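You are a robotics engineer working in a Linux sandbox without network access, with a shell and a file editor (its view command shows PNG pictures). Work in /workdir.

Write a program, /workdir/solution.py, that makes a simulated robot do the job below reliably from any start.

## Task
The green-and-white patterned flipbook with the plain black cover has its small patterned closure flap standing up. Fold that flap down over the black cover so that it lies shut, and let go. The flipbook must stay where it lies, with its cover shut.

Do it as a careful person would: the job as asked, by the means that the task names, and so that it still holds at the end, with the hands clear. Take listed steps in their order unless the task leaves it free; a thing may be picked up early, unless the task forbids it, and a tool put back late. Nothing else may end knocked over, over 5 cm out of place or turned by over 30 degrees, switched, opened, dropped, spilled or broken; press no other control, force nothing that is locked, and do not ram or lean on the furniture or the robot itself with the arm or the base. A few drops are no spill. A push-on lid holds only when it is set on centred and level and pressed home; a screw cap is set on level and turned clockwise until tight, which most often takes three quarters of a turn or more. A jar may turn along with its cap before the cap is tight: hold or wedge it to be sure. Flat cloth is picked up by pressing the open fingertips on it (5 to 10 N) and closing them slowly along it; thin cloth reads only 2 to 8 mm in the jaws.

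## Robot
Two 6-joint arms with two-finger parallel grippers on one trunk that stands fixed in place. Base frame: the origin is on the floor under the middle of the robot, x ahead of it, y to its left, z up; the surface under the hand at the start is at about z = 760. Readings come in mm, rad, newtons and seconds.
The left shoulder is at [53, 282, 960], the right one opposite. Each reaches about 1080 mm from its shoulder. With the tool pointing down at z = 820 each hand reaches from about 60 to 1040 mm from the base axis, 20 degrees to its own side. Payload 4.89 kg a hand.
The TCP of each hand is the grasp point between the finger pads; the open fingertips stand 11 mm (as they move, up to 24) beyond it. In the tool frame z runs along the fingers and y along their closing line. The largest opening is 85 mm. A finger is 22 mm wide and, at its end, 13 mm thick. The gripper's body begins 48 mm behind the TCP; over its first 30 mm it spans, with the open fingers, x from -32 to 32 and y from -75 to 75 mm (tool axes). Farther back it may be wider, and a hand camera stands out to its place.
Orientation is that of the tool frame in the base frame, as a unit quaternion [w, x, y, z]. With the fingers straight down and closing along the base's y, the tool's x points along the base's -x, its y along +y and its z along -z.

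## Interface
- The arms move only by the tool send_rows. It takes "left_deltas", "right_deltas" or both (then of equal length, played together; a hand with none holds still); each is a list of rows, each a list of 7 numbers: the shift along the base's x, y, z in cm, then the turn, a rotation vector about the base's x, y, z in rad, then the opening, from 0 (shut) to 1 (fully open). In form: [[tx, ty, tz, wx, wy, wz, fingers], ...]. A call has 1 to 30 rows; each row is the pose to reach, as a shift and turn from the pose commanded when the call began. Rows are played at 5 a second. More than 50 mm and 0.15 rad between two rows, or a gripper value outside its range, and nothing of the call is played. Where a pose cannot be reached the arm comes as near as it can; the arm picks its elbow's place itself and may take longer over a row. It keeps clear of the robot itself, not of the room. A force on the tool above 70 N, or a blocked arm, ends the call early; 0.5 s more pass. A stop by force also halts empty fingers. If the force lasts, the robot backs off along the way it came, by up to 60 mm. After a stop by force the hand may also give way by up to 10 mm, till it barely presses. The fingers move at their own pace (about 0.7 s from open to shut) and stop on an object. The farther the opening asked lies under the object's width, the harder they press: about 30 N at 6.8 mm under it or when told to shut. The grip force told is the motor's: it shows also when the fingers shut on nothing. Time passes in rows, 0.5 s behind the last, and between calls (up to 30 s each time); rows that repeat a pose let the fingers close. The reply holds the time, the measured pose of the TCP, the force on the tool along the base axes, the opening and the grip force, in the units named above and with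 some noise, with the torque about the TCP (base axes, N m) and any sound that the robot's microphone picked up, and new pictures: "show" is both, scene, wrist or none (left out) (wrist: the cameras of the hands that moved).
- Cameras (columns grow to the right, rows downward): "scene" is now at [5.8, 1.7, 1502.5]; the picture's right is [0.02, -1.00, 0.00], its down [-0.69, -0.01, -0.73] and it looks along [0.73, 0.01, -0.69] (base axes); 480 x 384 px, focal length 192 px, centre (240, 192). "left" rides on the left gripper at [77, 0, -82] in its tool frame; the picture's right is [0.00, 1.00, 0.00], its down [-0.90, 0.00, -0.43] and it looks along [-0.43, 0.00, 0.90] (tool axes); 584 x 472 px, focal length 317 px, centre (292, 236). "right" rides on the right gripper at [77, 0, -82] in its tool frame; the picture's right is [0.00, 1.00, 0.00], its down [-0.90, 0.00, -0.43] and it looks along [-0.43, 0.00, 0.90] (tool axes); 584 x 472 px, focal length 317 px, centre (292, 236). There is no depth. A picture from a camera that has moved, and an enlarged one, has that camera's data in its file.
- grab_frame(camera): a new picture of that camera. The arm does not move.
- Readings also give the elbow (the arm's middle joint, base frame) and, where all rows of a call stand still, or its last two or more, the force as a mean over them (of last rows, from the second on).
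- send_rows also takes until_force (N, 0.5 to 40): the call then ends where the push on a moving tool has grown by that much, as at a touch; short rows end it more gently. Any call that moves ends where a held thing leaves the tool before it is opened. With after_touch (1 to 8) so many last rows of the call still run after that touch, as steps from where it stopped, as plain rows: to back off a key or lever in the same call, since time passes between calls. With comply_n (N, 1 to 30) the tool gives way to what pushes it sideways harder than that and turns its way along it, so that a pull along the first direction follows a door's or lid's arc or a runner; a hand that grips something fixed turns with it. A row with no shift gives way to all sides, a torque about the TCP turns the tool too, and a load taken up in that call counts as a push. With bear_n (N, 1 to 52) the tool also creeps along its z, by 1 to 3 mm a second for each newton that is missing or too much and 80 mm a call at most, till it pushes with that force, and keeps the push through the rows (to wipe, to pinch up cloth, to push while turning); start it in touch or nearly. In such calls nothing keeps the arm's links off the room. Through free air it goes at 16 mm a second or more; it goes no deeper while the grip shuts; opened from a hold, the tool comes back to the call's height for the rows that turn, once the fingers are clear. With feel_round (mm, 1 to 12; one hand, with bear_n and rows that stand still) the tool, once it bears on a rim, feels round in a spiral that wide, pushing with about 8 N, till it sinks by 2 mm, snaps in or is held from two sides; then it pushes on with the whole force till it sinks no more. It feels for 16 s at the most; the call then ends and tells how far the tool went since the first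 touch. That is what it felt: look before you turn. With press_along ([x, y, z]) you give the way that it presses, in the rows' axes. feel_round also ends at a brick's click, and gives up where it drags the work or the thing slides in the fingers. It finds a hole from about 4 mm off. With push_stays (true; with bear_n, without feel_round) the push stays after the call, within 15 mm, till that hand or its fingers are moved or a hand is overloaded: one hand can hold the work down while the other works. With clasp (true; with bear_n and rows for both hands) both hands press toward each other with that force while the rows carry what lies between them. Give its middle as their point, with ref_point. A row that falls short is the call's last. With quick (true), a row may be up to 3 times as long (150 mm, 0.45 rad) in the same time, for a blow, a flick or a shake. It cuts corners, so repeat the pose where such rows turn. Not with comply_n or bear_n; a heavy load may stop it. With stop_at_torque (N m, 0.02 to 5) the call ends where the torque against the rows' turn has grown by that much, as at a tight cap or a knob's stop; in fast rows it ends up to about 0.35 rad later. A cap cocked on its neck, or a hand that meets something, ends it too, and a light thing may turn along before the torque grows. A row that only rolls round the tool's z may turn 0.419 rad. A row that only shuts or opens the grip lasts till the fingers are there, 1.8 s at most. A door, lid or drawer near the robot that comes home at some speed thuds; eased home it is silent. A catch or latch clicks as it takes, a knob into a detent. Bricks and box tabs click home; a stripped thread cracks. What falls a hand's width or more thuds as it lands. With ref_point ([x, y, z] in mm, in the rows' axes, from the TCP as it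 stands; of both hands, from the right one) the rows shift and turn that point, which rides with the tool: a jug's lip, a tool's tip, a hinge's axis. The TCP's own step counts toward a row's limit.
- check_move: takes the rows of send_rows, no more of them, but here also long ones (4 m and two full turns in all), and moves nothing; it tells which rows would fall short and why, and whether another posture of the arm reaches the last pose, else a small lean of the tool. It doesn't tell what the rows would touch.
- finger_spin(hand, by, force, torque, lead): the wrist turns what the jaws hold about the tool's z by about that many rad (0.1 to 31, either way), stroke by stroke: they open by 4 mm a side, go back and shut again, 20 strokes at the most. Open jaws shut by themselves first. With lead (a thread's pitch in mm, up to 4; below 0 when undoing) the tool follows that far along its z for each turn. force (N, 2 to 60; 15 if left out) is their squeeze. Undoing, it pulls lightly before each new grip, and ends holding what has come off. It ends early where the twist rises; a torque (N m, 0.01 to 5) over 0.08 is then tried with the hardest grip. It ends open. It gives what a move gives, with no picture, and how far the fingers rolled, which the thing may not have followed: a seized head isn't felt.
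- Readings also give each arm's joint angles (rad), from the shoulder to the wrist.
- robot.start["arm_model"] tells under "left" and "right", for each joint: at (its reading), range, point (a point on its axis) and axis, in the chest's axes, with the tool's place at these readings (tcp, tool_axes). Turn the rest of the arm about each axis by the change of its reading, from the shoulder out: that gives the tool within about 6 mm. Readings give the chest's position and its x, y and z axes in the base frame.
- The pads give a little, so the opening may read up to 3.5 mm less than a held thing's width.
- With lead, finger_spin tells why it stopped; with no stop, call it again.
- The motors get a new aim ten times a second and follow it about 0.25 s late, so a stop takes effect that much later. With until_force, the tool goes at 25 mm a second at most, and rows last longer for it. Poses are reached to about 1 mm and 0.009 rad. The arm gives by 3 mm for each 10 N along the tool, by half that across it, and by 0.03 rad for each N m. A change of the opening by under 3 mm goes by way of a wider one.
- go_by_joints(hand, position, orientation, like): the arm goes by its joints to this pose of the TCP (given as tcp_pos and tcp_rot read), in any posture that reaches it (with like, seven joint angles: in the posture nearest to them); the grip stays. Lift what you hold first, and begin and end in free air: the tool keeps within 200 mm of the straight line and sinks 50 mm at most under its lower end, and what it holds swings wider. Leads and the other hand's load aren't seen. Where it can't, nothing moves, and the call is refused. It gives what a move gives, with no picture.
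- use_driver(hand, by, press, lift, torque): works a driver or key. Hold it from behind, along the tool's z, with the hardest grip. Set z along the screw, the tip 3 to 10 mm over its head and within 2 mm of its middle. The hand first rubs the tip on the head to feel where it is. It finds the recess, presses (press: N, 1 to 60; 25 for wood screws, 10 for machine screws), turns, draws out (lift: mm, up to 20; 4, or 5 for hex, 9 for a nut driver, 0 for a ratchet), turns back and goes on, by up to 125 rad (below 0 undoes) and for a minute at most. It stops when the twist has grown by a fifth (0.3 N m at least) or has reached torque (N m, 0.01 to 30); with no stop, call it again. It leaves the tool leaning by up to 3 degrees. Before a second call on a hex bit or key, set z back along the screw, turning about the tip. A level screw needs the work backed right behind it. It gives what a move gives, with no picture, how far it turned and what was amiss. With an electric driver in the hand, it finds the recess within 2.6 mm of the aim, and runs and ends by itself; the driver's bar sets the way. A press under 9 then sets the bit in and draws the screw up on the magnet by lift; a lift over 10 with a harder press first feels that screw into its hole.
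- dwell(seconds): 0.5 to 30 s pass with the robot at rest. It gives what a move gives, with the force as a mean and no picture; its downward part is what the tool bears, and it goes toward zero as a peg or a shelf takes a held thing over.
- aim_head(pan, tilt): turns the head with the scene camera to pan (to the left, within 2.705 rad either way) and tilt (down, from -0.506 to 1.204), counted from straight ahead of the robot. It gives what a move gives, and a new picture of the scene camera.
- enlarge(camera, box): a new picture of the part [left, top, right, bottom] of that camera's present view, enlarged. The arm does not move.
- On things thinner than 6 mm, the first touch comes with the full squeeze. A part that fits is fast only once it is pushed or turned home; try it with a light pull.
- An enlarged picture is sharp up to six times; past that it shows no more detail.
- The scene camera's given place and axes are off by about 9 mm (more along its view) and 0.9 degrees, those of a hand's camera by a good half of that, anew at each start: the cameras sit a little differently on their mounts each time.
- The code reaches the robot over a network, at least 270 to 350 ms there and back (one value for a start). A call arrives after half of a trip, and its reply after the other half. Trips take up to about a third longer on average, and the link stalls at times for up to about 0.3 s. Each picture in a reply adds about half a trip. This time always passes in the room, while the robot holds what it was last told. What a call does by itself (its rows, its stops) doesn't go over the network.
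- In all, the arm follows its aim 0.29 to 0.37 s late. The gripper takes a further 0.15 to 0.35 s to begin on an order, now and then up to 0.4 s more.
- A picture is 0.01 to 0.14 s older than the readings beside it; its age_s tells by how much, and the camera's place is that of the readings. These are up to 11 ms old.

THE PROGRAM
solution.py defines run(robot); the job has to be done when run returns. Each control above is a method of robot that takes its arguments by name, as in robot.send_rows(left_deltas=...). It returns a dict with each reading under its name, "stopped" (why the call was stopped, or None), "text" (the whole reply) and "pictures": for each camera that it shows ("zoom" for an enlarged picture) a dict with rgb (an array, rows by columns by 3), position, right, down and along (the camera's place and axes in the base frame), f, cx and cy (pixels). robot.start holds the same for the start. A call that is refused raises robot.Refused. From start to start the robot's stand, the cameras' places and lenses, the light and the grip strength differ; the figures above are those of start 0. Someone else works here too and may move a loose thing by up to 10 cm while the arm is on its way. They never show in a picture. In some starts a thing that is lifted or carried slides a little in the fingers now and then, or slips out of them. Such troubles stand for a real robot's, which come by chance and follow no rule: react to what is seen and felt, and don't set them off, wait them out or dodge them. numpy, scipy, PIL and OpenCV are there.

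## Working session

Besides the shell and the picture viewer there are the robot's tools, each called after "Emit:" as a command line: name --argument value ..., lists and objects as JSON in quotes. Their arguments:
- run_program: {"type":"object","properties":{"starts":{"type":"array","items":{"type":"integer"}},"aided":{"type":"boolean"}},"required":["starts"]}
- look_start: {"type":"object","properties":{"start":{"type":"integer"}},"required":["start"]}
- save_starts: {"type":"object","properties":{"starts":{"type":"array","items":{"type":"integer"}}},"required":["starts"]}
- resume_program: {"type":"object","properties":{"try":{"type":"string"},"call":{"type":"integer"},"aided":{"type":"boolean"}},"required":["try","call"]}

Start 0 reads:
clock: 0.0
left_tcp_pos: [567.1, 259.1, 960.6]
left_tcp_rot: [0.0, 0.0, 1.0, 0.0]
left_contact_force: [-0.2, 0.0, 0.6]
left_ft_torque: [-0.02, -0.01, 0.0]
left_grip_width: 85.1
left_finger_force: 0.1
left_joint angles: [0.052, 0.154, 0.0, 1.887, 2.04, 1.571, 0.052]
left_elbow: [124.8, 410.7, 1379.1]
right_tcp_pos: [641.6, -335.1, 949.7]
right_tcp_rot: [0.0, 0.0, 1.0, 0.0]
right_contact_force: [0.1, -0.2, 1.1]
right_ft_torque: [0.03, -0.01, 0.03]
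right_grip_width: 85.2
right_finger_force: 0.0
right_joint angles: [-0.086, 0.29, 0.0, 1.744, 2.035, 1.571, -0.084]
right_elbow: [178.7, -421.9, 1364.7]
chest position: [-0.2, 0.0, 960.0]
chest axes: [[1.0, -0.0002, 0.0], [0.0002, 1.0, 0.0], [0.0, 0.0, 1.0]]
head pan, tilt: [0.019, 0.757]
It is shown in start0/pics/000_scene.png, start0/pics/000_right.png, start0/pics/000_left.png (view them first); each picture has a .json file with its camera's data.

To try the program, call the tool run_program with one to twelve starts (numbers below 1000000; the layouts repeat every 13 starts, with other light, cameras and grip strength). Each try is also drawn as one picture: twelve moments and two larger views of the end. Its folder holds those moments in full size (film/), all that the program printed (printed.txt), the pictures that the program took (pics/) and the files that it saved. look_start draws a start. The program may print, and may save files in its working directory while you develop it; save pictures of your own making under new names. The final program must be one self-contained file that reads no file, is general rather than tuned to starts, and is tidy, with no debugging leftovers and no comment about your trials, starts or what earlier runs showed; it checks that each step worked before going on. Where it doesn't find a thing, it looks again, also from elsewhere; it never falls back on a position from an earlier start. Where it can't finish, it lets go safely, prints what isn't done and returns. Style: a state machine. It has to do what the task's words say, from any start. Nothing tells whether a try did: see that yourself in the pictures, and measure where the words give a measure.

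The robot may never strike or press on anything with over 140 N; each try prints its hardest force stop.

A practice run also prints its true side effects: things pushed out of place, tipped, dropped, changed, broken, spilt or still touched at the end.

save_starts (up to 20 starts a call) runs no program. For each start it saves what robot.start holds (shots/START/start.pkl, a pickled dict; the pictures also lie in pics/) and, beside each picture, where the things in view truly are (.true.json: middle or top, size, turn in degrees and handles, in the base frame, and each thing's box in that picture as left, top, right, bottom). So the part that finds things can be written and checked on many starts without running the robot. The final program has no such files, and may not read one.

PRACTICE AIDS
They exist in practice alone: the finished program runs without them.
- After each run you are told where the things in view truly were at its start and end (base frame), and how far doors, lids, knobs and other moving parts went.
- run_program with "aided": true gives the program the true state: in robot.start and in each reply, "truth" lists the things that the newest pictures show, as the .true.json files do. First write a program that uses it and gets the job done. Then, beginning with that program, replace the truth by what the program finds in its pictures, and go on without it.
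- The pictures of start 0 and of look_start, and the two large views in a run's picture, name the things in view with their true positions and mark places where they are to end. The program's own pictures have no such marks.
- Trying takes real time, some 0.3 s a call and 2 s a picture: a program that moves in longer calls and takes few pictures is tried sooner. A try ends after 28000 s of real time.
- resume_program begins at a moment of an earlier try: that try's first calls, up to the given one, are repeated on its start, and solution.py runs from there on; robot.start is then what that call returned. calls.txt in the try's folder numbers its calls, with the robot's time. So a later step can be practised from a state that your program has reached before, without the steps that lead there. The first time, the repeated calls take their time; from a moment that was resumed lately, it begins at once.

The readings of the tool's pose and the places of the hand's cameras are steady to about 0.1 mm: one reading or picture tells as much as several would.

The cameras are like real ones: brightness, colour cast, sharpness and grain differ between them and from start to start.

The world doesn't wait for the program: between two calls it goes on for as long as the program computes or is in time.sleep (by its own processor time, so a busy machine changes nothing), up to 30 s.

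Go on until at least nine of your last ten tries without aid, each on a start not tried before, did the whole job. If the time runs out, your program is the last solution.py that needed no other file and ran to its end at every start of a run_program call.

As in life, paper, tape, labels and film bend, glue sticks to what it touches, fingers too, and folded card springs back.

```bash
cd /workdir; ls -laR . | head -50; cat start0/pics/*.json; nproc; free -g
```

```text
.:
total 16
drwxr-xr-x  4 agent agent 4096 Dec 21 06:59 .
drwxr-xr-x 22 root  root  4096 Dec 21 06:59 ..
drwxr-xr-x  2 agent agent 4096 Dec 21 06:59 pics
drwxr-xr-x  3 agent agent 4096 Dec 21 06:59 start0

./pics:
total 8
drwxr-xr-x 2 agent agent 4096 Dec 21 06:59 .
drwxr-xr-x 4 agent agent 4096 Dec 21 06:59 ..

./start0:
total 12
drwxr-xr-x 3 agent agent 4096 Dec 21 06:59 .
drwxr-xr-x 4 agent agent 4096 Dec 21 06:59 ..
drwxr-xr-x 2 agent agent 4096 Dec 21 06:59 pics

./start0/pics:
total 864
drwxr-xr-x 2 agent agent   4096 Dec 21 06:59 .
drwxr-xr-x 3 agent agent   4096 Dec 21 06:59 ..
-rw-r--r-- 1 agent agent    195 Jan  1  1970 000_left.json
-rw-r--r-- 1 agent agent 299048 Jan  1  1970 000_left.png
-rw-r--r-- 1 agent agent    194 Jan  1  1970 000_right.json
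-rw-r--r-- 1 agent agent 300099 Jan  1  1970 000_right.png
-rw-r--r-- 1 agent agent    191 Jan  1  1970 000_scene.json
-rw-r--r-- 1 agent agent 256026 Jan  1  1970 000_scene.png
{"position": [488.6, 257.9, 1041.9], "right": [0.0007, 1.0, -0.0005], "down": [0.9028, -0.0005, 0.4301], "along": [0.4301, -0.0007, -0.9028], "f": 316.8, "cx": 292.0, "cy": 236.0, "age_s": 0.038}{"position": [564.9, -335.0, 1030.9], "right": [0.0011, 1.0, -0.0004], "down": [0.903, -0.0008, 0.4297], "along": [0.4297, -0.0008, -0.903], "f": 316.8, "cx": 292.0, "cy": 236.0, "age_s": 0.043}{"position": [5.8, 1.7, 1502.5], "right": [0.0185, -0.9998, 0.0], "down": [-0.687, -0.0127, -0.7266], "along": [0.7264, 0.0134, -0.6871], "f": 191.5, "cx": 240.0, "cy": 192.0, "age_s": 0.022}2
               total        used        free      shared  buff/cache   available
Mem:               3           0           3           0           0           3
Swap:              0           0           0
```

View /workdir/start0/pics/000_scene.png

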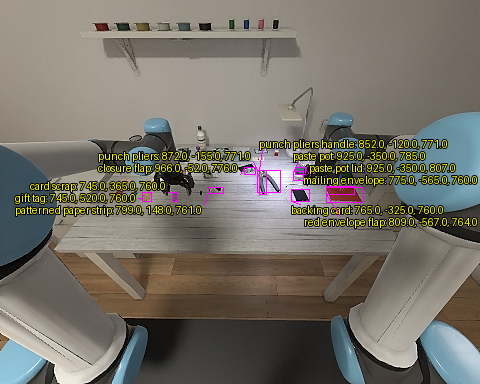

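View /workdir/start0/pics/000_right.png

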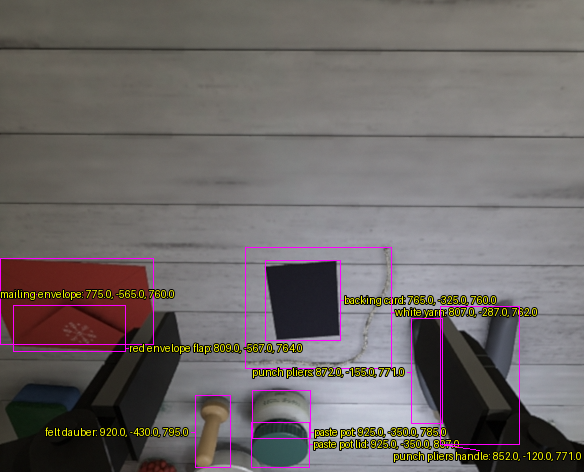

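View /workdir/start0/pics/000_left.png

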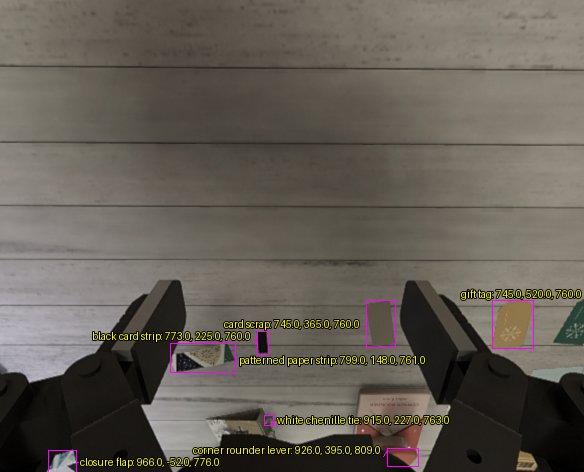

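Emit:
save_starts --starts '[0,1,2,3,4,5,6,7,8,9,10,11,12]'

```text
shots/0: start.pkl, pics/000_scene.true.json, pics/000_right.true.json, pics/000_left.true.json
shots/1: start.pkl, pics/000_scene.true.json, pics/000_right.true.json, pics/000_left.true.json
shots/2: start.pkl, pics/000_scene.true.json, pics/000_right.true.json, pics/000_left.true.json
shots/3: start.pkl, pics/000_scene.true.json, pics/000_right.true.json, pics/000_left.true.json
shots/4: start.pkl, pics/000_scene.true.json, pics/000_right.true.json, pics/000_left.true.json
shots/5: start.pkl, pics/000_scene.true.json, pics/000_right.true.json, pics/000_left.true.json
shots/6: start.pkl, pics/000_scene.true.json, pics/000_right.true.json, pics/000_left.true.json
shots/7: start.pkl, pics/000_scene.true.json, pics/000_right.true.json, pics/000_left.true.json
shots/8: start.pkl, pics/000_scene.true.json, pics/000_right.true.json, pics/000_left.true.json
shots/9: start.pkl, pics/000_scene.true.json, pics/000_right.true.json, pics/000_left.true.json
shots/10: start.pkl, pics/000_scene.true.json, pics/000_right.true.json, pics/000_left.true.json
shots/11: start.pkl, pics/000_scene.true.json, pics/000_right.true.json, pics/000_left.true.json
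shots/12: start.pkl, pics/000_scene.true.json, pics/000_right.true.json, pics/000_left.true.json
```

Emit:
look_start --start 1

```text
clock: 0.0
left_tcp_pos: [631.4, 341.2, 1045.6]
left_tcp_rot: [0.0, 0.0, 1.0, 0.0]
left_contact_force: [-0.8, 1.0, -0.4]
left_ft_torque: [-0.01, -0.02, 0.03]
left_grip_width: 85.1
left_finger_force: 0.0
left_joint angles: [-0.098, 0.187, 0.0, 1.614, 1.803, 1.571, -0.098]
left_elbow: [138.6, 420.2, 1379.9]
right_tcp_pos: [666.5, -282.3, 1033.9]
right_tcp_rot: [0.0, 0.0, 1.0, 0.0]
right_contact_force: [-0.2, -0.6, 0.5]
right_ft_torque: [-0.01, -0.02, 0.02]
right_grip_width: 85.3
right_finger_force: 0.1
right_joint angles: [0.007, 0.3, 0.0, 1.503, 1.803, 1.571, 0.007]
right_elbow: [186.1, -414.2, 1368.2]
chest position: [-0.0, 0.2, 960.0]
chest axes: [[1.0, -0.0002, 0.0], [0.0002, 1.0, 0.0], [0.0, 0.0, 1.0]]
head pan, tilt: [-0.131, 0.742]
pictures: runs/002_start1/pics/000_scene.png, runs/002_start1/pics/000_right.png, runs/002_start1/pics/000_left.png
```

```bash
cd /workdir; cat shots/0/pics/000_scene.true.json; echo; python3 -c "
import pickle
s=pickle.load(open('shots/0/start.pkl','rb'))
for k,v in s.items():
    if k!='pictures': print(k, v)
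print({k:{a:(b if a!='rgb' else b.shape) for a,b in v.items()} for k,v in s['pictures'].items()})
"
```

```text
{"time_s": 0.0, "things": [{"name": "closure flap", "centre": [966.0, -52.0, 776.0], "handles": [[967.0, -51.0, 791.0]], "moves": "turns", "axis": [0.44, -0.9, 0.0], "pivot": [967.0, -51.0, 762.0], "now": 85.0, "shut_open": [0.0, 178.0], "box": [244, 167, 255, 174]}, {"name": "backing card", "centre": [765.0, -325.0, 760.0], "size": [70.0, 95.0, 0.0], "yaw": -84.0, "tilt": 0, "foot_top_z": [760.0, 760.0], "box": [291, 189, 309, 201]}, {"name": "white yarn", "centre": [807.0, -287.0, 762.0], "corners": [[852.0, -294.0, 762.0], [730.0, -243.0, 762.0], [700.0, -250.0, 762.0], [850.0, -390.0, 762.0]], "top_z": 762.0}, {"name": "card scrap", "centre": [745.0, 365.0, 760.0], "size": [27.0, 66.0, 0.0], "yaw": -76.0, "tilt": 0, "foot_top_z": [760.0, 760.0], "box": [172, 192, 177, 201]}, {"name": "black card strip", "centre": [773.0, 225.0, 760.0], "corners": [[791.0, 220.0, 760.0], [791.0, 232.0, 760.0], [755.0, 231.0, 760.0], [755.0, 219.0, 760.0]], "top_z": 761.0}, {"name": "paste pot lid", "centre": [925.0, -350.0, 807.0], "size": [63.0, 62.0, 12.0], "yaw": -90.0, "tilt": 0, "foot_top_z": [801.0, 813.0], "box": [295, 167, 305, 174]}, {"name": "patterned paper strip", "centre": [799.0, 148.0, 761.0], "corners": [[824.0, 113.0, 760.0], [803.0, 190.0, 760.0], [774.0, 182.0, 760.0], [795.0, 105.0, 760.0]], "top_z": 762.0, "box": [208, 187, 223, 193]}, {"name": "mailing envelope", "centre": [775.0, -565.0, 760.0], "size": [162.0, 114.0, 1.0], "yaw": -93.0, "tilt": 0, "foot_top_z": [760.0, 761.0], "box": [326, 187, 362, 202]}, {"name": "paste pot", "centre": [925.0, -350.0, 785.0], "size": [68.0, 68.0, 50.0], "yaw": -90.0, "tilt": 0, "foot_top_z": [760.0, 810.0], "box":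 [293, 171, 303, 180]}, {"name": "punch pliers", "centre": [872.0, -155.0, 771.0], "size": [67.0, 208.0, 23.0], "yaw": -69.0, "tilt": 0, "foot_top_z": [760.0, 783.0], "box": [257, 170, 280, 192]}, {"name": "felt dauber", "centre": [920.0, -430.0, 795.0], "size": [34.0, 34.0, 70.0], "yaw": -90.0, "tilt": 0, "foot_top_z": [760.0, 830.0]}, {"name": "red envelope flap", "centre": [809.0, -567.0, 764.0], "moves": "turns", "axis": [0.05, 1.0, 0.0], "pivot": [832.0, -568.0, 760.0], "now": 7.0, "shut_open": [0.0, 175.0], "box": [326, 186, 354, 194]}, {"name": "punch pliers handle", "centre": [852.0, -120.0, 771.0], "handles": [[832.0, -115.0, 772.0]], "moves": "turns", "axis": [0.0, 0.0, 1.0], "pivot": [928.0, -133.0, 771.0], "now": -0.0, "shut_open": [0.0, 19.0], "box": [259, 170, 266, 194]}, {"name": "gift tag", "centre": [745.0, 520.0, 760.0], "size": [70.0, 38.0, 0.0], "yaw": 8.0, "tilt": 0, "foot_top_z": [760.0, 760.0], "box": [142, 192, 151, 201]}, {"name": "white chenille tie", "centre": [915.0, 227.0, 763.0], "corners": [[921.0, 220.0, 763.0], [908.0, 233.0, 763.0], [908.0, 233.0, 763.0], [921.0, 220.0, 763.0]], "top_z": 763.0}, {"name": "corner rounder lever", "centre": [926.0, 395.0, 809.0], "handles": [[898.0, 395.0, 821.0]], "moves": "turns", "axis": [0.0, -1.0, 0.0], "pivot": [959.0, 395.0, 800.0], "now": -0.0, "shut_open": [0.0, 16.0]}]}
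stopped None
text clock: 0.0
left_tcp_pos: [567.1, 259.1, 960.6]
left_tcp_rot: [0.0, 0.0, 1.0, 0.0]
left_contact_force: [-0.2, 0.0, 0.6]
left_ft_torque: [-0.02, -0.01, 0.0]
left_grip_width: 85.1
left_finger_force: 0.1
left_joint angles: [0.052, 0.154, 0.0, 1.887, 2.04, 1.571, 0.052]
left_elbow: [124.8, 410.7, 1379.1]
right_tcp_pos: [641.6, -335.1, 949.7]
right_tcp_rot: [0.0, 0.0, 1.0, 0.0]
right_contact_force: [0.1, -0.2, 1.1]
right_ft_torque: [0.03, -0.01, 0.03]
right_grip_width: 85.2
right_finger_force: 0.0
right_joint angles: [-0.086, 0.29, 0.0, 1.744, 2.035, 1.571, -0.084]
right_elbow: [178.7, -421.9, 1364.7]
chest position: [-0.2, 0.0, 960.0]
chest axes: [[1.0, -0.0002, 0.0], [0.0002, 1.0, 0.0], [0.0, 0.0, 1.0]]
head pan, tilt: [0.019, 0.757]
clock 0.0
left_tcp_pos [567.1, 259.1, 960.6]
left_tcp_rot [0.0, 0.0, 1.0, 0.0]
left_contact_force [-0.2, 0.0, 0.6]
left_ft_torque [-0.02, -0.01, 0.0]
left_grip_width 85.1
left_finger_force 0.1
left_joint angles [0.052, 0.154, 0.0, 1.887, 2.04, 1.571, 0.052]
left_elbow [124.8, 410.7, 1379.1]
right_tcp_pos [641.6, -335.1, 949.7]
right_tcp_rot [0.0, 0.0, 1.0, 0.0]
right_contact_force [0.1, -0.2, 1.1]
right_ft_torque [0.03, -0.01, 0.03]
right_grip_width 85.2
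right_finger_force 0.0
right_joint angles [-0.086, 0.29, 0.0, 1.744, 2.035, 1.571, -0.084]
right_elbow [178.7, -421.9, 1364.7]
chest position [-0.2, 0.0, 960.0]
chest axes [[1.0, -0.0002, 0.0], [0.0002, 1.0, 0.0], [0.0, 0.0, 1.0]]
head pan, tilt [0.019, 0.757]
arm_model {'left': {'at': [0.05219, 0.15376, 0.0, 1.88653, 2.04046, 1.57045, 0.05219], 'range': [[-2.96706, 2.96706], [-1.65806, 1.95477], [0.0, 0.0], [0.03491, 2.86234], [-1.15192, 4.76475], [-2.96706, 2.96706], [-3.05433, 3.05433]], 'point': [[60.0, 420.0, 0.0], [52.8, 282.2, 0.0], [52.8, 282.2, 0.0], [124.6, 409.6, 420.0], [473.8, 391.4, 242.6], [467.1, 264.5, 242.6], [567.0, 259.3, 142.7]], 'axis': [[0.0, 0.0, -1.0], [0.0522, 0.9986, 0.0], [0.0, 0.0, 0.0], [0.0522, 0.9986, 0.0], [-0.0522, -0.9986, 0.0], [0.9986, -0.0522, 0.0002], [-0.0002, 0.0003, 1.0]], 'slides': [False, False, False, False, False, False, False], 'tcp': [567.0, 259.2, 0.6], 'tool_axes': [[-1.0, 0.0, -0.0002], [0.0, 1.0, -0.0003], [0.0002, -0.0003, -1.0]]}, 'right': {'at': [-0.08482, 0.29042, 0.0, 1.74446, 2.03488, 1.57097, -0.08465], 'range': [[-2.96706, 2.96706], [-1.65806, 1.95477], [0.0, 0.0], [0.03491, 2.86234], [-1.15192, 4.76475], [-2.96706, 2.96706], [-3.05433, 3.05433]], 'point': [[60.0, -420.0, 0.0], [71.7, -282.5, 0.0], [71.7, -282.5, 0.0], [181.8, -423.3, 407.2], [531.1, -453.0, 231.8], [541.9, -326.5, 231.8], [641.5, -335.0, 131.8]], 'axis': [[0.0, 0.0, 1.0], [0.0847, 0.9964, 0.0], [0.0, 0.0, 0.0], [0.0847, 0.9964, 0.0], [-0.0847, -0.9964, 0.0], [-0.9964, 0.0847, 0.0], [0.0, -0.0002, -1.0]], 'slides': [False, False, False, False, False, False, False], 'tcp': [641.5, -335.0, -10.3], 'tool_axes': [[-1.0, 0.0002, 0.0], [0.0002, 1.0, -0.0002], [0.0, -0.0002, -1.0]]}}
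{'scene': {'position': array([   5.8,    1.7, 1502.5]), 'right': array([ 0.0185, -0.9998,  0.    ]), 'down': array([-0.687 , -0.0127, -0.7266]), 'along': array([ 0.7264,  0.0134, -0.6871]), 'f': 191.5, 'cx': 240.0, 'cy': 192.0, 'age_s': 0.022, 'rgb': (384, 480, 3)}, 'right': {'position': array([ 564.9, -335. , 1030.9]), 'right': array([ 1.1e-03,  1.0e+00, -4.0e-04]), 'down': array([ 9.030e-01, -8.000e-04,  4.297e-01]), 'along': array([ 4.297e-01, -8.000e-04, -9.030e-01]), 'f': 316.8, 'cx': 292.0, 'cy': 236.0, 'age_s': 0.043, 'rgb': (472, 584, 3)}, 'left': {'position': array([ 488.6,  257.9, 1041.9]), 'right': array([ 7.e-04,  1.e+00, -5.e-04]), 'down': array([ 9.028e-01, -5.000e-04,  4.301e-01]), 'along': array([ 4.301e-01, -7.000e-04, -9.028e-01]), 'f': 316.8, 'cx': 292.0, 'cy': 236.0, 'age_s': 0.038, 'rgb': (472, 584, 3)}}
```

View /workdir/runs/002_start1/pics/000_scene.png

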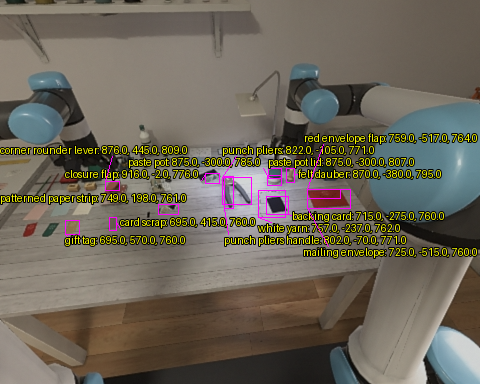

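```bash
cd /workdir; python3 -c "
import json,pickle
names=set()
for i in range(13):
    s=pickle.load(open(f'shots/{i}/start.pkl','rb'))
    print(i, s['left_tcp_pos'], s['right_tcp_pos'], s['head pan, tilt'], s['pictures']['scene']['f'], s['pictures']['left']['f'], s['pictures']['right']['f'], s['chest position'])
    seen=set()
    for c in ['scene','left','right']:
        t=json.load(open(f'shots/{i}/pics/000_{c}.true.json'))
        for th in t['things']:
            names.add(th['name'])
            if ('closure' in th['name'] or 'book' in th['name'] or 'cover' in th['name'] or th['name']=='punch pliers') and th['name'] not in seen:
                seen.add(th['name'])
                print('   ',c,th)
print(names)
"
python3 -c "
from PIL import Image
import pickle
W=Image.new('RGB',(480*3,384*3))
for k,i in enumerate(range(9)):
    s=pickle.load(open(f'/workdir/shots/{i}/start.pkl','rb'))
    W.paste(Image.fromarray(s['pictures']['scene']['rgb']),(480*(k%3),384*(k//3)))
W.save('/workdir/pics/m_scene.png')
"
```

```text
0 [567.1, 259.1, 960.6] [641.6, -335.1, 949.7] [0.019, 0.757] 191.5 316.8 316.8 [-0.2, 0.0, 960.0]
    scene {'name': 'closure flap', 'centre': [966.0, -52.0, 776.0], 'handles': [[967.0, -51.0, 791.0]], 'moves': 'turns', 'axis': [0.44, -0.9, 0.0], 'pivot': [967.0, -51.0, 762.0], 'now': 85.0, 'shut_open': [0.0, 178.0], 'box': [244, 167, 255, 174]}
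    scene {'name': 'punch pliers', 'centre': [872.0, -155.0, 771.0], 'size': [67.0, 208.0, 23.0], 'yaw': -69.0, 'tilt': 0, 'foot_top_z': [760.0, 783.0], 'box': [257, 170, 280, 192]}
1 [631.4, 341.2, 1045.6] [666.5, -282.3, 1033.9] [-0.131, 0.742] 238.7 316.8 316.8 [-0.0, 0.2, 960.0]
    scene {'name': 'closure flap', 'centre': [916.0, -2.0, 776.0], 'handles': [[917.0, -1.0, 791.0]], 'moves': 'turns', 'axis': [0.44, -0.9, 0.0], 'pivot': [917.0, -1.0, 762.0], 'now': 85.0, 'shut_open': [0.0, 178.0], 'box': [205, 173, 219, 183]}
    scene {'name': 'punch pliers', 'centre': [822.0, -105.0, 771.0], 'size': [67.0, 208.0, 23.0], 'yaw': -69.0, 'tilt': 0, 'foot_top_z': [760.0, 783.0], 'box': [222, 177, 251, 204]}
2 [611.1, 235.5, 1017.8] [729.3, -274.4, 948.8] [0.316, 0.937] 187.2 316.8 316.8 [-0.1, 0.0, 960.0]
    scene {'name': 'closure flap', 'centre': [966.0, -2.0, 776.0], 'handles': [[967.0, -1.0, 791.0]], 'moves': 'turns', 'axis': [0.44, -0.9, 0.0], 'pivot': [967.0, -1.0, 762.0], 'now': 85.0, 'shut_open': [0.0, 178.0], 'box': [285, 135, 298, 140]}
    scene {'name': 'punch pliers', 'centre': [872.0, -105.0, 771.0], 'size': [67.0, 208.0, 23.0], 'yaw': -69.0, 'tilt': 0, 'foot_top_z': [760.0, 783.0], 'box': [298, 140, 317, 166]}
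3 [589.1, 269.9, 946.6] [660.7, -344.4, 992.1] [0.089, 0.829] 246.0 316.8 316.8 [0.2, -0.1, 960.0]
    scene {'name': 'closure flap', 'centre': [966.0, -52.0, 776.0], 'handles': [[967.0, -51.0, 791.0]], 'moves': 'turns', 'axis': [0.44, -0.9, 0.0], 'pivot': [967.0, -51.0, 762.0], 'now': 85.0, 'shut_open': [0.0, 178.0], 'box': [266, 145, 282, 154]}
    scene {'name': 'punch pliers', 'centre': [872.0, -155.0, 771.0], 'size': [67.0, 208.0, 23.0], 'yaw': -69.0, 'tilt': 0, 'foot_top_z': [760.0, 783.0], 'box': [283, 149, 313, 180]}
4 [521.4, 205.9, 1034.4] [565.1, -293.8, 1017.5] [0.323, 0.614] 219.1 316.8 316.8 [-0.0, -0.1, 960.0]
    scene {'name': 'closure flap', 'centre': [916.0, -2.0, 776.0], 'handles': [[917.0, -1.0, 791.0]], 'moves': 'turns', 'axis': [0.44, -0.9, 0.0], 'pivot': [917.0, -1.0, 762.0], 'now': 85.0, 'shut_open': [0.0, 178.0], 'box': [295, 208, 310, 214]}
    scene {'name': 'punch pliers', 'centre': [822.0, -105.0, 771.0], 'size': [67.0, 208.0, 23.0], 'yaw': -69.0, 'tilt': 0, 'foot_top_z': [760.0, 783.0], 'box': [310, 213, 336, 246]}
5 [656.6, 221.9, 974.1] [653.2, -331.1, 996.2] [0.3, 0.501] 218.0 316.8 316.8 [0.1, 0.0, 960.0]
    scene {'name': 'closure flap', 'centre': [966.0, -2.0, 776.0], 'handles': [[967.0, -1.0, 791.0]], 'moves': 'turns', 'axis': [0.44, -0.9, 0.0], 'pivot': [967.0, -1.0, 762.0], 'now': 85.0, 'shut_open': [0.0, 178.0], 'box': [288, 232, 303, 238]}
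    scene {'name': 'finished flipbook cover', 'centre': [951.0, 256.0, 772.0], 'moves': 'turns', 'axis': [-0.96, -0.27, 0.0], 'pivot': [944.0, 278.0, 777.0], 'now': -0.0, 'shut_open': [0.0, 160.0]}
    scene {'name': 'finished flipbook', 'centre': [953.0, 245.0, 768.0], 'size': [108.0, 123.0, 17.0], 'yaw': -90.0, 'tilt': 0, 'foot_top_z': [760.0, 777.0], 'box': [242, 223, 257, 236]}
    scene {'name': 'finished flipbook flap', 'centre': [961.0, 228.0, 770.0], 'moves': 'turns', 'axis': [0.96, 0.27, 0.0], 'pivot': [961.0, 218.0, 766.0], 'now': -0.0, 'shut_open': [-8.0, 150.0]}
6 [542.0, 142.7, 1036.7] [681.3, -385.6, 950.4] [-0.023, 0.639] 196.1 316.8 316.8 [0.0, -0.0, 960.1]
    scene {'name': 'closure flap', 'centre': [966.0, -52.0, 776.0], 'handles': [[967.0, -51.0, 791.0]], 'moves': 'turns', 'axis': [0.44, -0.9, 0.0], 'pivot': [967.0, -51.0, 762.0], 'now': 85.0, 'shut_open': [0.0, 178.0], 'box': [236, 189, 247, 196]}
    scene {'name': 'punch pliers', 'centre': [872.0, -155.0, 771.0], 'size': [67.0, 208.0, 23.0], 'yaw': -69.0, 'tilt': 0, 'foot_top_z': [760.0, 783.0], 'box': [249, 192, 273, 214]}
7 [566.5, 234.8, 992.4] [678.0, -333.2, 1027.8] [0.223, 0.84] 194.8 316.8 316.8 [-0.1, 0.1, 959.9]
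    scene {'name': 'closure flap', 'centre': [916.0, -2.0, 776.0], 'handles': [[917.0, -1.0, 791.0]], 'moves': 'turns', 'axis': [0.44, -0.9, 0.0], 'pivot': [917.0, -1.0, 762.0], 'now': 85.0, 'shut_open': [0.0, 178.0], 'box': [271, 159, 284, 165]}
    scene {'name': 'punch pliers', 'centre': [822.0, -105.0, 771.0], 'size': [67.0, 208.0, 23.0], 'yaw': -69.0, 'tilt': 0, 'foot_top_z': [760.0, 783.0], 'box': [284, 163, 305, 191]}
8 [707.1, 257.7, 1005.3] [637.5, -236.9, 966.8] [-0.175, 0.63] 214.4 316.8 316.8 [-0.0, -0.1, 960.1]
    scene {'name': 'closure flap', 'centre': [966.0, -2.0, 776.0], 'handles': [[967.0, -1.0, 791.0]], 'moves': 'turns', 'axis': [0.44, -0.9, 0.0], 'pivot': [967.0, -1.0, 762.0], 'now': 85.0, 'shut_open': [0.0, 178.0], 'box': [205, 198, 218, 207]}
    scene {'name': 'punch pliers', 'centre': [872.0, -105.0, 771.0], 'size': [67.0, 208.0, 23.0], 'yaw': -69.0, 'tilt': 0, 'foot_top_z': [760.0, 783.0], 'box': [220, 201, 246, 224]}
    scene {'name': 'finished flipbook cover', 'centre': [951.0, 256.0, 772.0], 'moves': 'turns', 'axis': [-0.96, -0.27, 0.0], 'pivot': [944.0, 278.0, 777.0], 'now': -0.0, 'shut_open': [0.0, 160.0], 'box': [158, 204, 170, 217]}
    scene {'name': 'finished flipbook', 'centre': [953.0, 245.0, 768.0], 'size': [108.0, 123.0, 17.0], 'yaw': -90.0, 'tilt': 0, 'foot_top_z': [760.0, 777.0], 'box': [158, 204, 176, 220]}
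    scene {'name': 'finished flipbook flap', 'centre': [961.0, 228.0, 770.0], 'moves': 'turns', 'axis': [0.96, 0.27, 0.0], 'pivot': [961.0, 218.0, 766.0], 'now': -0.0, 'shut_open': [-8.0, 150.0]}
9 [690.1, 226.1, 949.6] [575.6, -333.3, 943.5] [0.239, 0.677] 185.0 316.8 316.8 [-0.0, -0.0, 960.1]
    scene {'name': 'closure flap', 'centre': [966.0, -52.0, 776.0], 'handles': [[967.0, -51.0, 791.0]], 'moves': 'turns', 'axis': [0.44, -0.9, 0.0], 'pivot': [967.0, -51.0, 762.0], 'now': 85.0, 'shut_open': [0.0, 178.0], 'box': [284, 186, 296, 192]}
    scene {'name': 'finished flipbook cover', 'centre': [951.0, 206.0, 772.0], 'moves': 'turns', 'axis': [-0.96, -0.27, 0.0], 'pivot': [944.0, 228.0, 777.0], 'now': -0.0, 'shut_open': [0.0, 160.0], 'box': [245, 180, 253, 191]}
    scene {'name': 'finished flipbook', 'centre': [953.0, 195.0, 768.0], 'size': [108.0, 123.0, 17.0], 'yaw': -90.0, 'tilt': 0, 'foot_top_z': [760.0, 777.0], 'box': [245, 181, 258, 192]}
    scene {'name': 'finished flipbook flap', 'centre': [961.0, 178.0, 770.0], 'moves': 'turns', 'axis': [0.96, 0.27, 0.0], 'pivot': [961.0, 168.0, 766.0], 'now': -0.0, 'shut_open': [-8.0, 150.0]}
10 [665.0, 227.2, 958.2] [676.1, -242.1, 990.3] [-0.147, 0.581] 214.4 316.8 316.8 [-0.2, 0.2, 959.9]
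    scene {'name': 'closure flap', 'centre': [916.0, -2.0, 776.0], 'handles': [[917.0, -1.0, 791.0]], 'moves': 'turns', 'axis': [0.44, -0.9, 0.0], 'pivot': [917.0, -1.0, 762.0], 'now': 85.0, 'shut_open': [0.0, 178.0], 'box': [207, 207, 220, 216]}
    scene {'name': 'punch pliers', 'centre': [822.0, -105.0, 771.0], 'size': [67.0, 208.0, 23.0], 'yaw': -69.0, 'tilt': 0, 'foot_top_z': [760.0, 783.0], 'box': [222, 210, 249, 235]}
    scene {'name': 'finished flipbook cover', 'centre': [901.0, 256.0, 772.0], 'moves': 'turns', 'axis': [-0.96, -0.27, 0.0], 'pivot': [894.0, 278.0, 777.0], 'now': -0.0, 'shut_open': [0.0, 160.0], 'box': [159, 216, 171, 226]}
    scene {'name': 'finished flipbook', 'centre': [903.0, 245.0, 768.0], 'size': [108.0, 123.0, 17.0], 'yaw': -90.0, 'tilt': 0, 'foot_top_z': [760.0, 777.0], 'box': [158, 212, 177, 229]}
    scene {'name': 'finished flipbook flap', 'centre': [911.0, 228.0, 770.0], 'moves': 'turns', 'axis': [0.96, 0.27, 0.0], 'pivot': [911.0, 218.0, 766.0], 'now': -0.0, 'shut_open': [-8.0, 150.0]}
11 [581.0, 294.0, 1016.5] [624.4, -243.4, 1002.5] [0.267, 0.785] 243.3 316.8 316.8 [0.0, 0.0, 960.0]
    scene {'name': 'closure flap', 'centre': [966.0, -2.0, 776.0], 'handles': [[967.0, -1.0, 791.0]], 'moves': 'turns', 'axis': [0.44, -0.9, 0.0], 'pivot': [967.0, -1.0, 762.0], 'now': 85.0, 'shut_open': [0.0, 178.0], 'box': [291, 155, 307, 162]}
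    scene {'name': 'punch pliers', 'centre': [872.0, -105.0, 771.0], 'size': [67.0, 208.0, 23.0], 'yaw': -69.0, 'tilt': 0, 'foot_top_z': [760.0, 783.0], 'box': [308, 160, 334, 193]}
12 [532.6, 174.2, 1038.6] [569.6, -244.7, 973.4] [0.054, 0.637] 223.1 316.8 316.8 [0.1, 0.1, 960.0]
    scene {'name': 'closure flap', 'centre': [966.0, -2.0, 776.0], 'handles': [[967.0, -1.0, 791.0]], 'moves': 'turns', 'axis': [0.44, -0.9, 0.0], 'pivot': [967.0, -1.0, 762.0], 'now': 85.0, 'shut_open': [0.0, 178.0], 'box': [246, 193, 259, 201]}
    scene {'name': 'punch pliers', 'centre': [872.0, -105.0, 771.0], 'size': [67.0, 208.0, 23.0], 'yaw': -69.0, 'tilt': 0, 'foot_top_z': [760.0, 783.0], 'box': [261, 197, 287, 224]}
{'round greeting tag', 'paste pot', 'patterned paper strip', 'gift tag', 'finished flipbook', 'bead jar', 'sponge', 'finished flipbook flap', 'mailing envelope', 'finished flipbook cover', 'corner rounder lever', 'punch pliers handle', 'backing card', 'paste pot lid', 'bead dish', 'punch pliers', 'black card strip', 'white yarn', 'closure flap', 'felt dauber', 'red envelope flap', 'corner rounder', 'card scrap', 'white chenille tie'}
```

View /workdir/pics/m_scene.png

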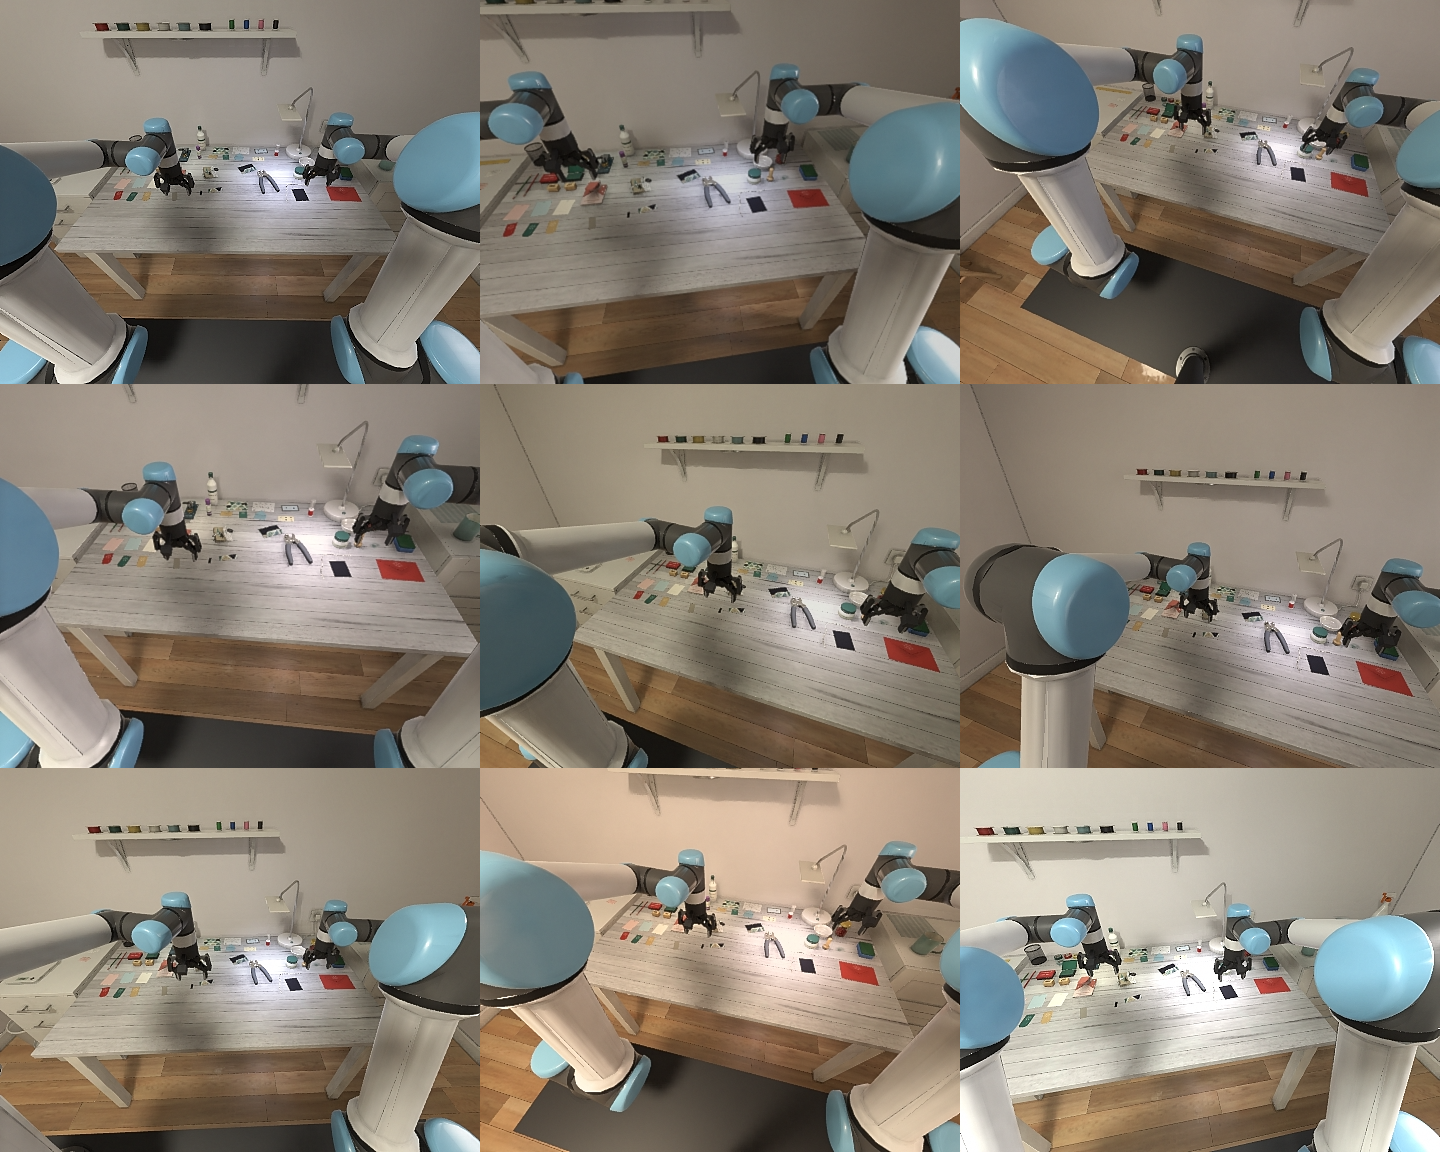

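```bash
cd /workdir; mkdir -p dev; cat > solution.py <<'EOF'
import numpy as np, pickle
from scipy.spatial.transform import Rotation as Rot

def quat2R(q): return Rot.from_quat([q[1],q[2],q[3],q[0]])
def proj(p, X):
    d=np.asarray(X,float)-p['position']; z=d@p['along']
    return np.array([p['cx']+p['f']*(d@p['right'])/z, p['cy']+p['f']*(d@p['down'])/z])
def rows_to(r, hand, pos, R, grip, step=40):
    p0=np.array(r[hand+'_tcp_pos']); R0=quat2R(r[hand+'_tcp_rot'])
    d=np.asarray(pos)-p0; w=(R*R0.inv()).as_rotvec()
    n=int(max(1,np.ceil(np.linalg.norm(d)/step),np.ceil(np.linalg.norm(w)/0.12)))
    return [list(d*k/n/10)+list(w*k/n)+[grip] for k in range(1,n+1)]
DOWN=quat2R([0,0,1,0])
def run(robot):
    r=robot.start
    fl=[t for t in r['truth'] if t['name']=='closure flap'][0]
    P=np.array(fl['pivot'])
    u=proj(r['pictures']['scene'],P)
    z=robot.enlarge(camera='scene',box=[int(u[0]-40),int(u[1]-32),int(u[0]+40),int(u[1]+32)])
    print(z['text'])
    z=robot.enlarge(camera='scene',box=[int(u[0]-100),int(u[1]-80),int(u[0]+100),int(u[1]+80)])
    for hand in ['right','left']:
      for yaw in [0,26,-64,116,-154]:
        R=Rot.from_euler('z',yaw,degrees=True)*DOWN
        rows=rows_to(r,hand,P+[0,0,20],R,1)
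        c=robot.check_move(**{hand+'_deltas':rows[-1:]})
        print(hand,yaw,c['text'])
    R=Rot.from_euler('z',26,degrees=True)*DOWN
    for off in [(-40,-20,150),(-10,0,70)]:
        rows=rows_to(r,'right',P+off,R,1)
        r=robot.send_rows(right_deltas=rows+rows[-1:],show='both')
        print(r['text']); print(r['truth'])
        u=proj(r['pictures']['right'],P+[20,10,0])
        z=robot.enlarge(camera='right',box=[int(u[0]-120),int(u[1]-100),int(u[0]+120),int(u[1]+100)])
EOF
```

```text
(no output)
```

Emit:
run_program --starts '[0]' --aided true

```text
start 0: the program ran to its end; ended at 11 s after 16 calls; force stops 0; side effects: lamp was pushed out of place; picture: runs/003_start0/film.png
truly, at the start (base frame, mm): closure flap middle [966.0, -52.0, 776.0], turned to 85.0 degrees (shut 0.0, open 178.0); backing card middle [765.0, -325.0, 760.0], turned -84.0 degrees; white yarn middle [807.0, -287.0, 762.0]; card scrap middle [745.0, 365.0, 760.0], turned -76.0 degrees; black card strip middle [773.0, 225.0, 760.0]; paste pot lid middle [925.0, -350.0, 807.0], turned -90.0 degrees; patterned paper strip middle [799.0, 148.0, 761.0]; mailing envelope middle [775.0, -565.0, 760.0], turned -93.0 degrees; paste pot middle [925.0, -350.0, 785.0], turned -90.0 degrees; punch pliers middle [872.0, -155.0, 771.0], turned -69.0 degrees; felt dauber middle [920.0, -430.0, 795.0], turned -90.0 degrees; red envelope flap middle [809.0, -567.0, 764.0], turned to 7.0 degrees (shut 0.0, open 175.0); punch pliers handle middle [852.0, -120.0, 771.0], turned to -0.0 degrees (shut 0.0, open 19.0); gift tag middle [745.0, 520.0, 760.0], turned 8.0 degrees; white chenille tie middle [915.0, 227.0, 763.0]; corner rounder lever middle [926.0,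 395.0, 809.0], turned to -0.0 degrees (shut 0.0, open 16.0)
truly, at the end (base frame, mm): closure flap middle [966.0, -52.0, 776.0], turned to 85.0 degrees (shut 0.0, open 178.0); punch pliers handle middle [852.0, -120.0, 771.0], turned to -0.0 degrees (shut 0.0, open 19.0); punch pliers middle [872.0, -155.0, 771.0], turned -69.0 degrees; patterned flipbook middle [1002.0, -34.0, 762.0], turned -90.0 degrees; black flipbook cover middle [1008.0, -31.0, 763.0], turned to -0.0 degrees (shut 0.0, open 178.0); hook dot middle [1104.0, -89.0, 761.0], turned -90.0 degrees; hook dot middle [1104.0, -115.0, 761.0], turned -90.0 degrees; dot liner middle [1115.0, -115.0, 760.0], turned -90.0 degrees; loop dot middle [1126.0, -89.0, 761.0], turned -90.0 degrees; loop dot middle [1126.0, -115.0, 761.0], turned -90.0 degrees; paste pot lid middle [925.0, -350.0, 807.0], turned -90.0 degrees; mini envelope middle [1120.0, 20.0, 760.0], turned -99.0 degrees; card scrap middle [745.0, 365.0, 760.0], turned -76.0 degrees; black card strip middle [773.0, 225.0, 760.0]; paste pot middle [925.0, -350.0, 785.0], turned -90.0 degrees; patterned paper strip middle [799.0, 148.0, 761.0]
truly, parts that move: closure flap turns from 0 (shut) to 178 (open) degrees: 85 at the start, 85 to 85 on the way, 85 at the end; red envelope flap turns from 0 (shut) to 175 (open) degrees: 7 at the start, 7 to 7 on the way, 7 at the end; punch pliers handle turns from 0 (shut) to 19 (open) degrees: -0 at the start, -0 to -0 on the way, -0 at the end; corner rounder lever turns from 0 (shut) to 16 (open) degrees: -0 at the start, -0 to -0 on the way, -0 at the end; black flipbook cover turns from 0 (shut) to 178 (open) degrees: -0 at the start, -0 to -0 on the way, -0 at the end
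1.0, 791.0]], 'moves': 'turns', 'axis': [0.44, -0.9, 0.0], 'pivot': [967.0, -51.0, 762.0], 'now': 85.0, 'shut_open': [0.0, 178.0]}, {'name': 'punch pliers handle', 'centre': [852.0, -120.0, 771.0], 'handles': [[832.0, -115.0, 772.0]], 'moves': 'turns', 'axis': [0.0, 0.0, 1.0], 'pivot': [928.0, -133.0, 771.0], 'now': -0.0, 'shut_open': [0.0, 19.0]}, {'name': 'punch pliers', 'centre': [872.0, -155.0, 771.0], 'size': [67.0, 208.0, 23.0], 'yaw': -69.0, 'tilt': 0, 'foot_top_z': [760.0, 783.0]}, {'name': 'patterned flipbook', 'centre': [1002.0, -34.0, 762.0], 'size': [126.0, 115.0, 4.0], 'yaw': -90.0, 'tilt': 0, 'foot_top_z': [760.0, 764.0]}, {'name': 'black flipbook cover', 'centre': [1008.0, -31.0, 763.0], 'handles': [[1005.0, -82.0, 764.0]], 'moves': 'turns', 'axis': [-0.44, 0.9, 0.0], 'pivot': [1031.0, -20.0, 762.0], 'now': -0.0, 'shut_open': [0.0, 178.0]}, {'name': 'hook dot', 'centre': [1104.0, -89.0, 761.0], 'size': [10.0, 10.0, 1.0], 'yaw': -90.0, 'tilt': 0, 'foot_top_z': [760.0, 762.0]}, {'name': 'hook dot', 'centre': [1104.0, -115.0, 761.0], 'size': [10.0, 10.0, 1.0], 'yaw': -90.0, 'tilt': 0, 'foot_top_z': [760.0, 762.0]}, {'name': 'dot liner', 'centre': [1115.0, -115.0, 760.0], 'size': [80.0, 44.0, 0.0], 'yaw': -90.0, 'tilt': 0, 'foot_top_z': [760.0, 760.0]}, {'name': 'loop dot', 'centre': [1126.0, -89.0, 761.0], 'size': [10.0, 10.0, 1.0], 'yaw': -90.0, 'tilt': 0, 'foot_top_z': [760.0, 762.0]}, {'name': 'loop dot', 'centre': [1126.0, -115.0, 761.0], 'size': [10.0, 10.0, 1.0], 'yaw': -90.0, 'tilt': 0, 'foot_top_z': [760.0, 762.0]}, {'name': 'paste pot lid', 'centre': [925.0, -350.0, 807.0], 'size': [63.0, 62.0, 12.0], 'yaw': -90.0, 'tilt': 0, 'foot_top_z': [801.0, 813.0]}, {'name': 'card scrap', 'centre': [745.0, 365.0, 760.0], 'size': [27.0, 66.0, 0.0], 'yaw': -76.0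, 'tilt': 0, 'foot_top_z': [760.0, 760.0]}, {'name': 'mini envelope', 'centre': [1120.0, 20.0, 760.0], 'size': [62.0, 42.0, 1.0], 'yaw': -99.0, 'tilt': 0, 'foot_top_z': [760.0, 761.0]}, {'name': 'black card strip', 'centre': [773.0, 225.0, 760.0], 'corners': [[791.0, 220.0, 760.0], [791.0, 232.0, 760.0], [755.0, 231.0, 760.0], [755.0, 219.0, 760.0]], 'top_z': 761.0}, {'name': 'paste pot', 'centre': [925.0, -350.0, 785.0], 'size': [68.0, 68.0, 50.0], 'yaw': -90.0, 'tilt': 0, 'foot_top_z': [760.0, 810.0]}, {'name': 'patterned paper strip', 'centre': [799.0, 148.0, 761.0], 'corners': [[824.0, 113.0, 760.0], [803.0, 190.0, 760.0], [774.0, 182.0, 760.0], [795.0, 105.0, 760.0]], 'top_z': 762.0}]
```

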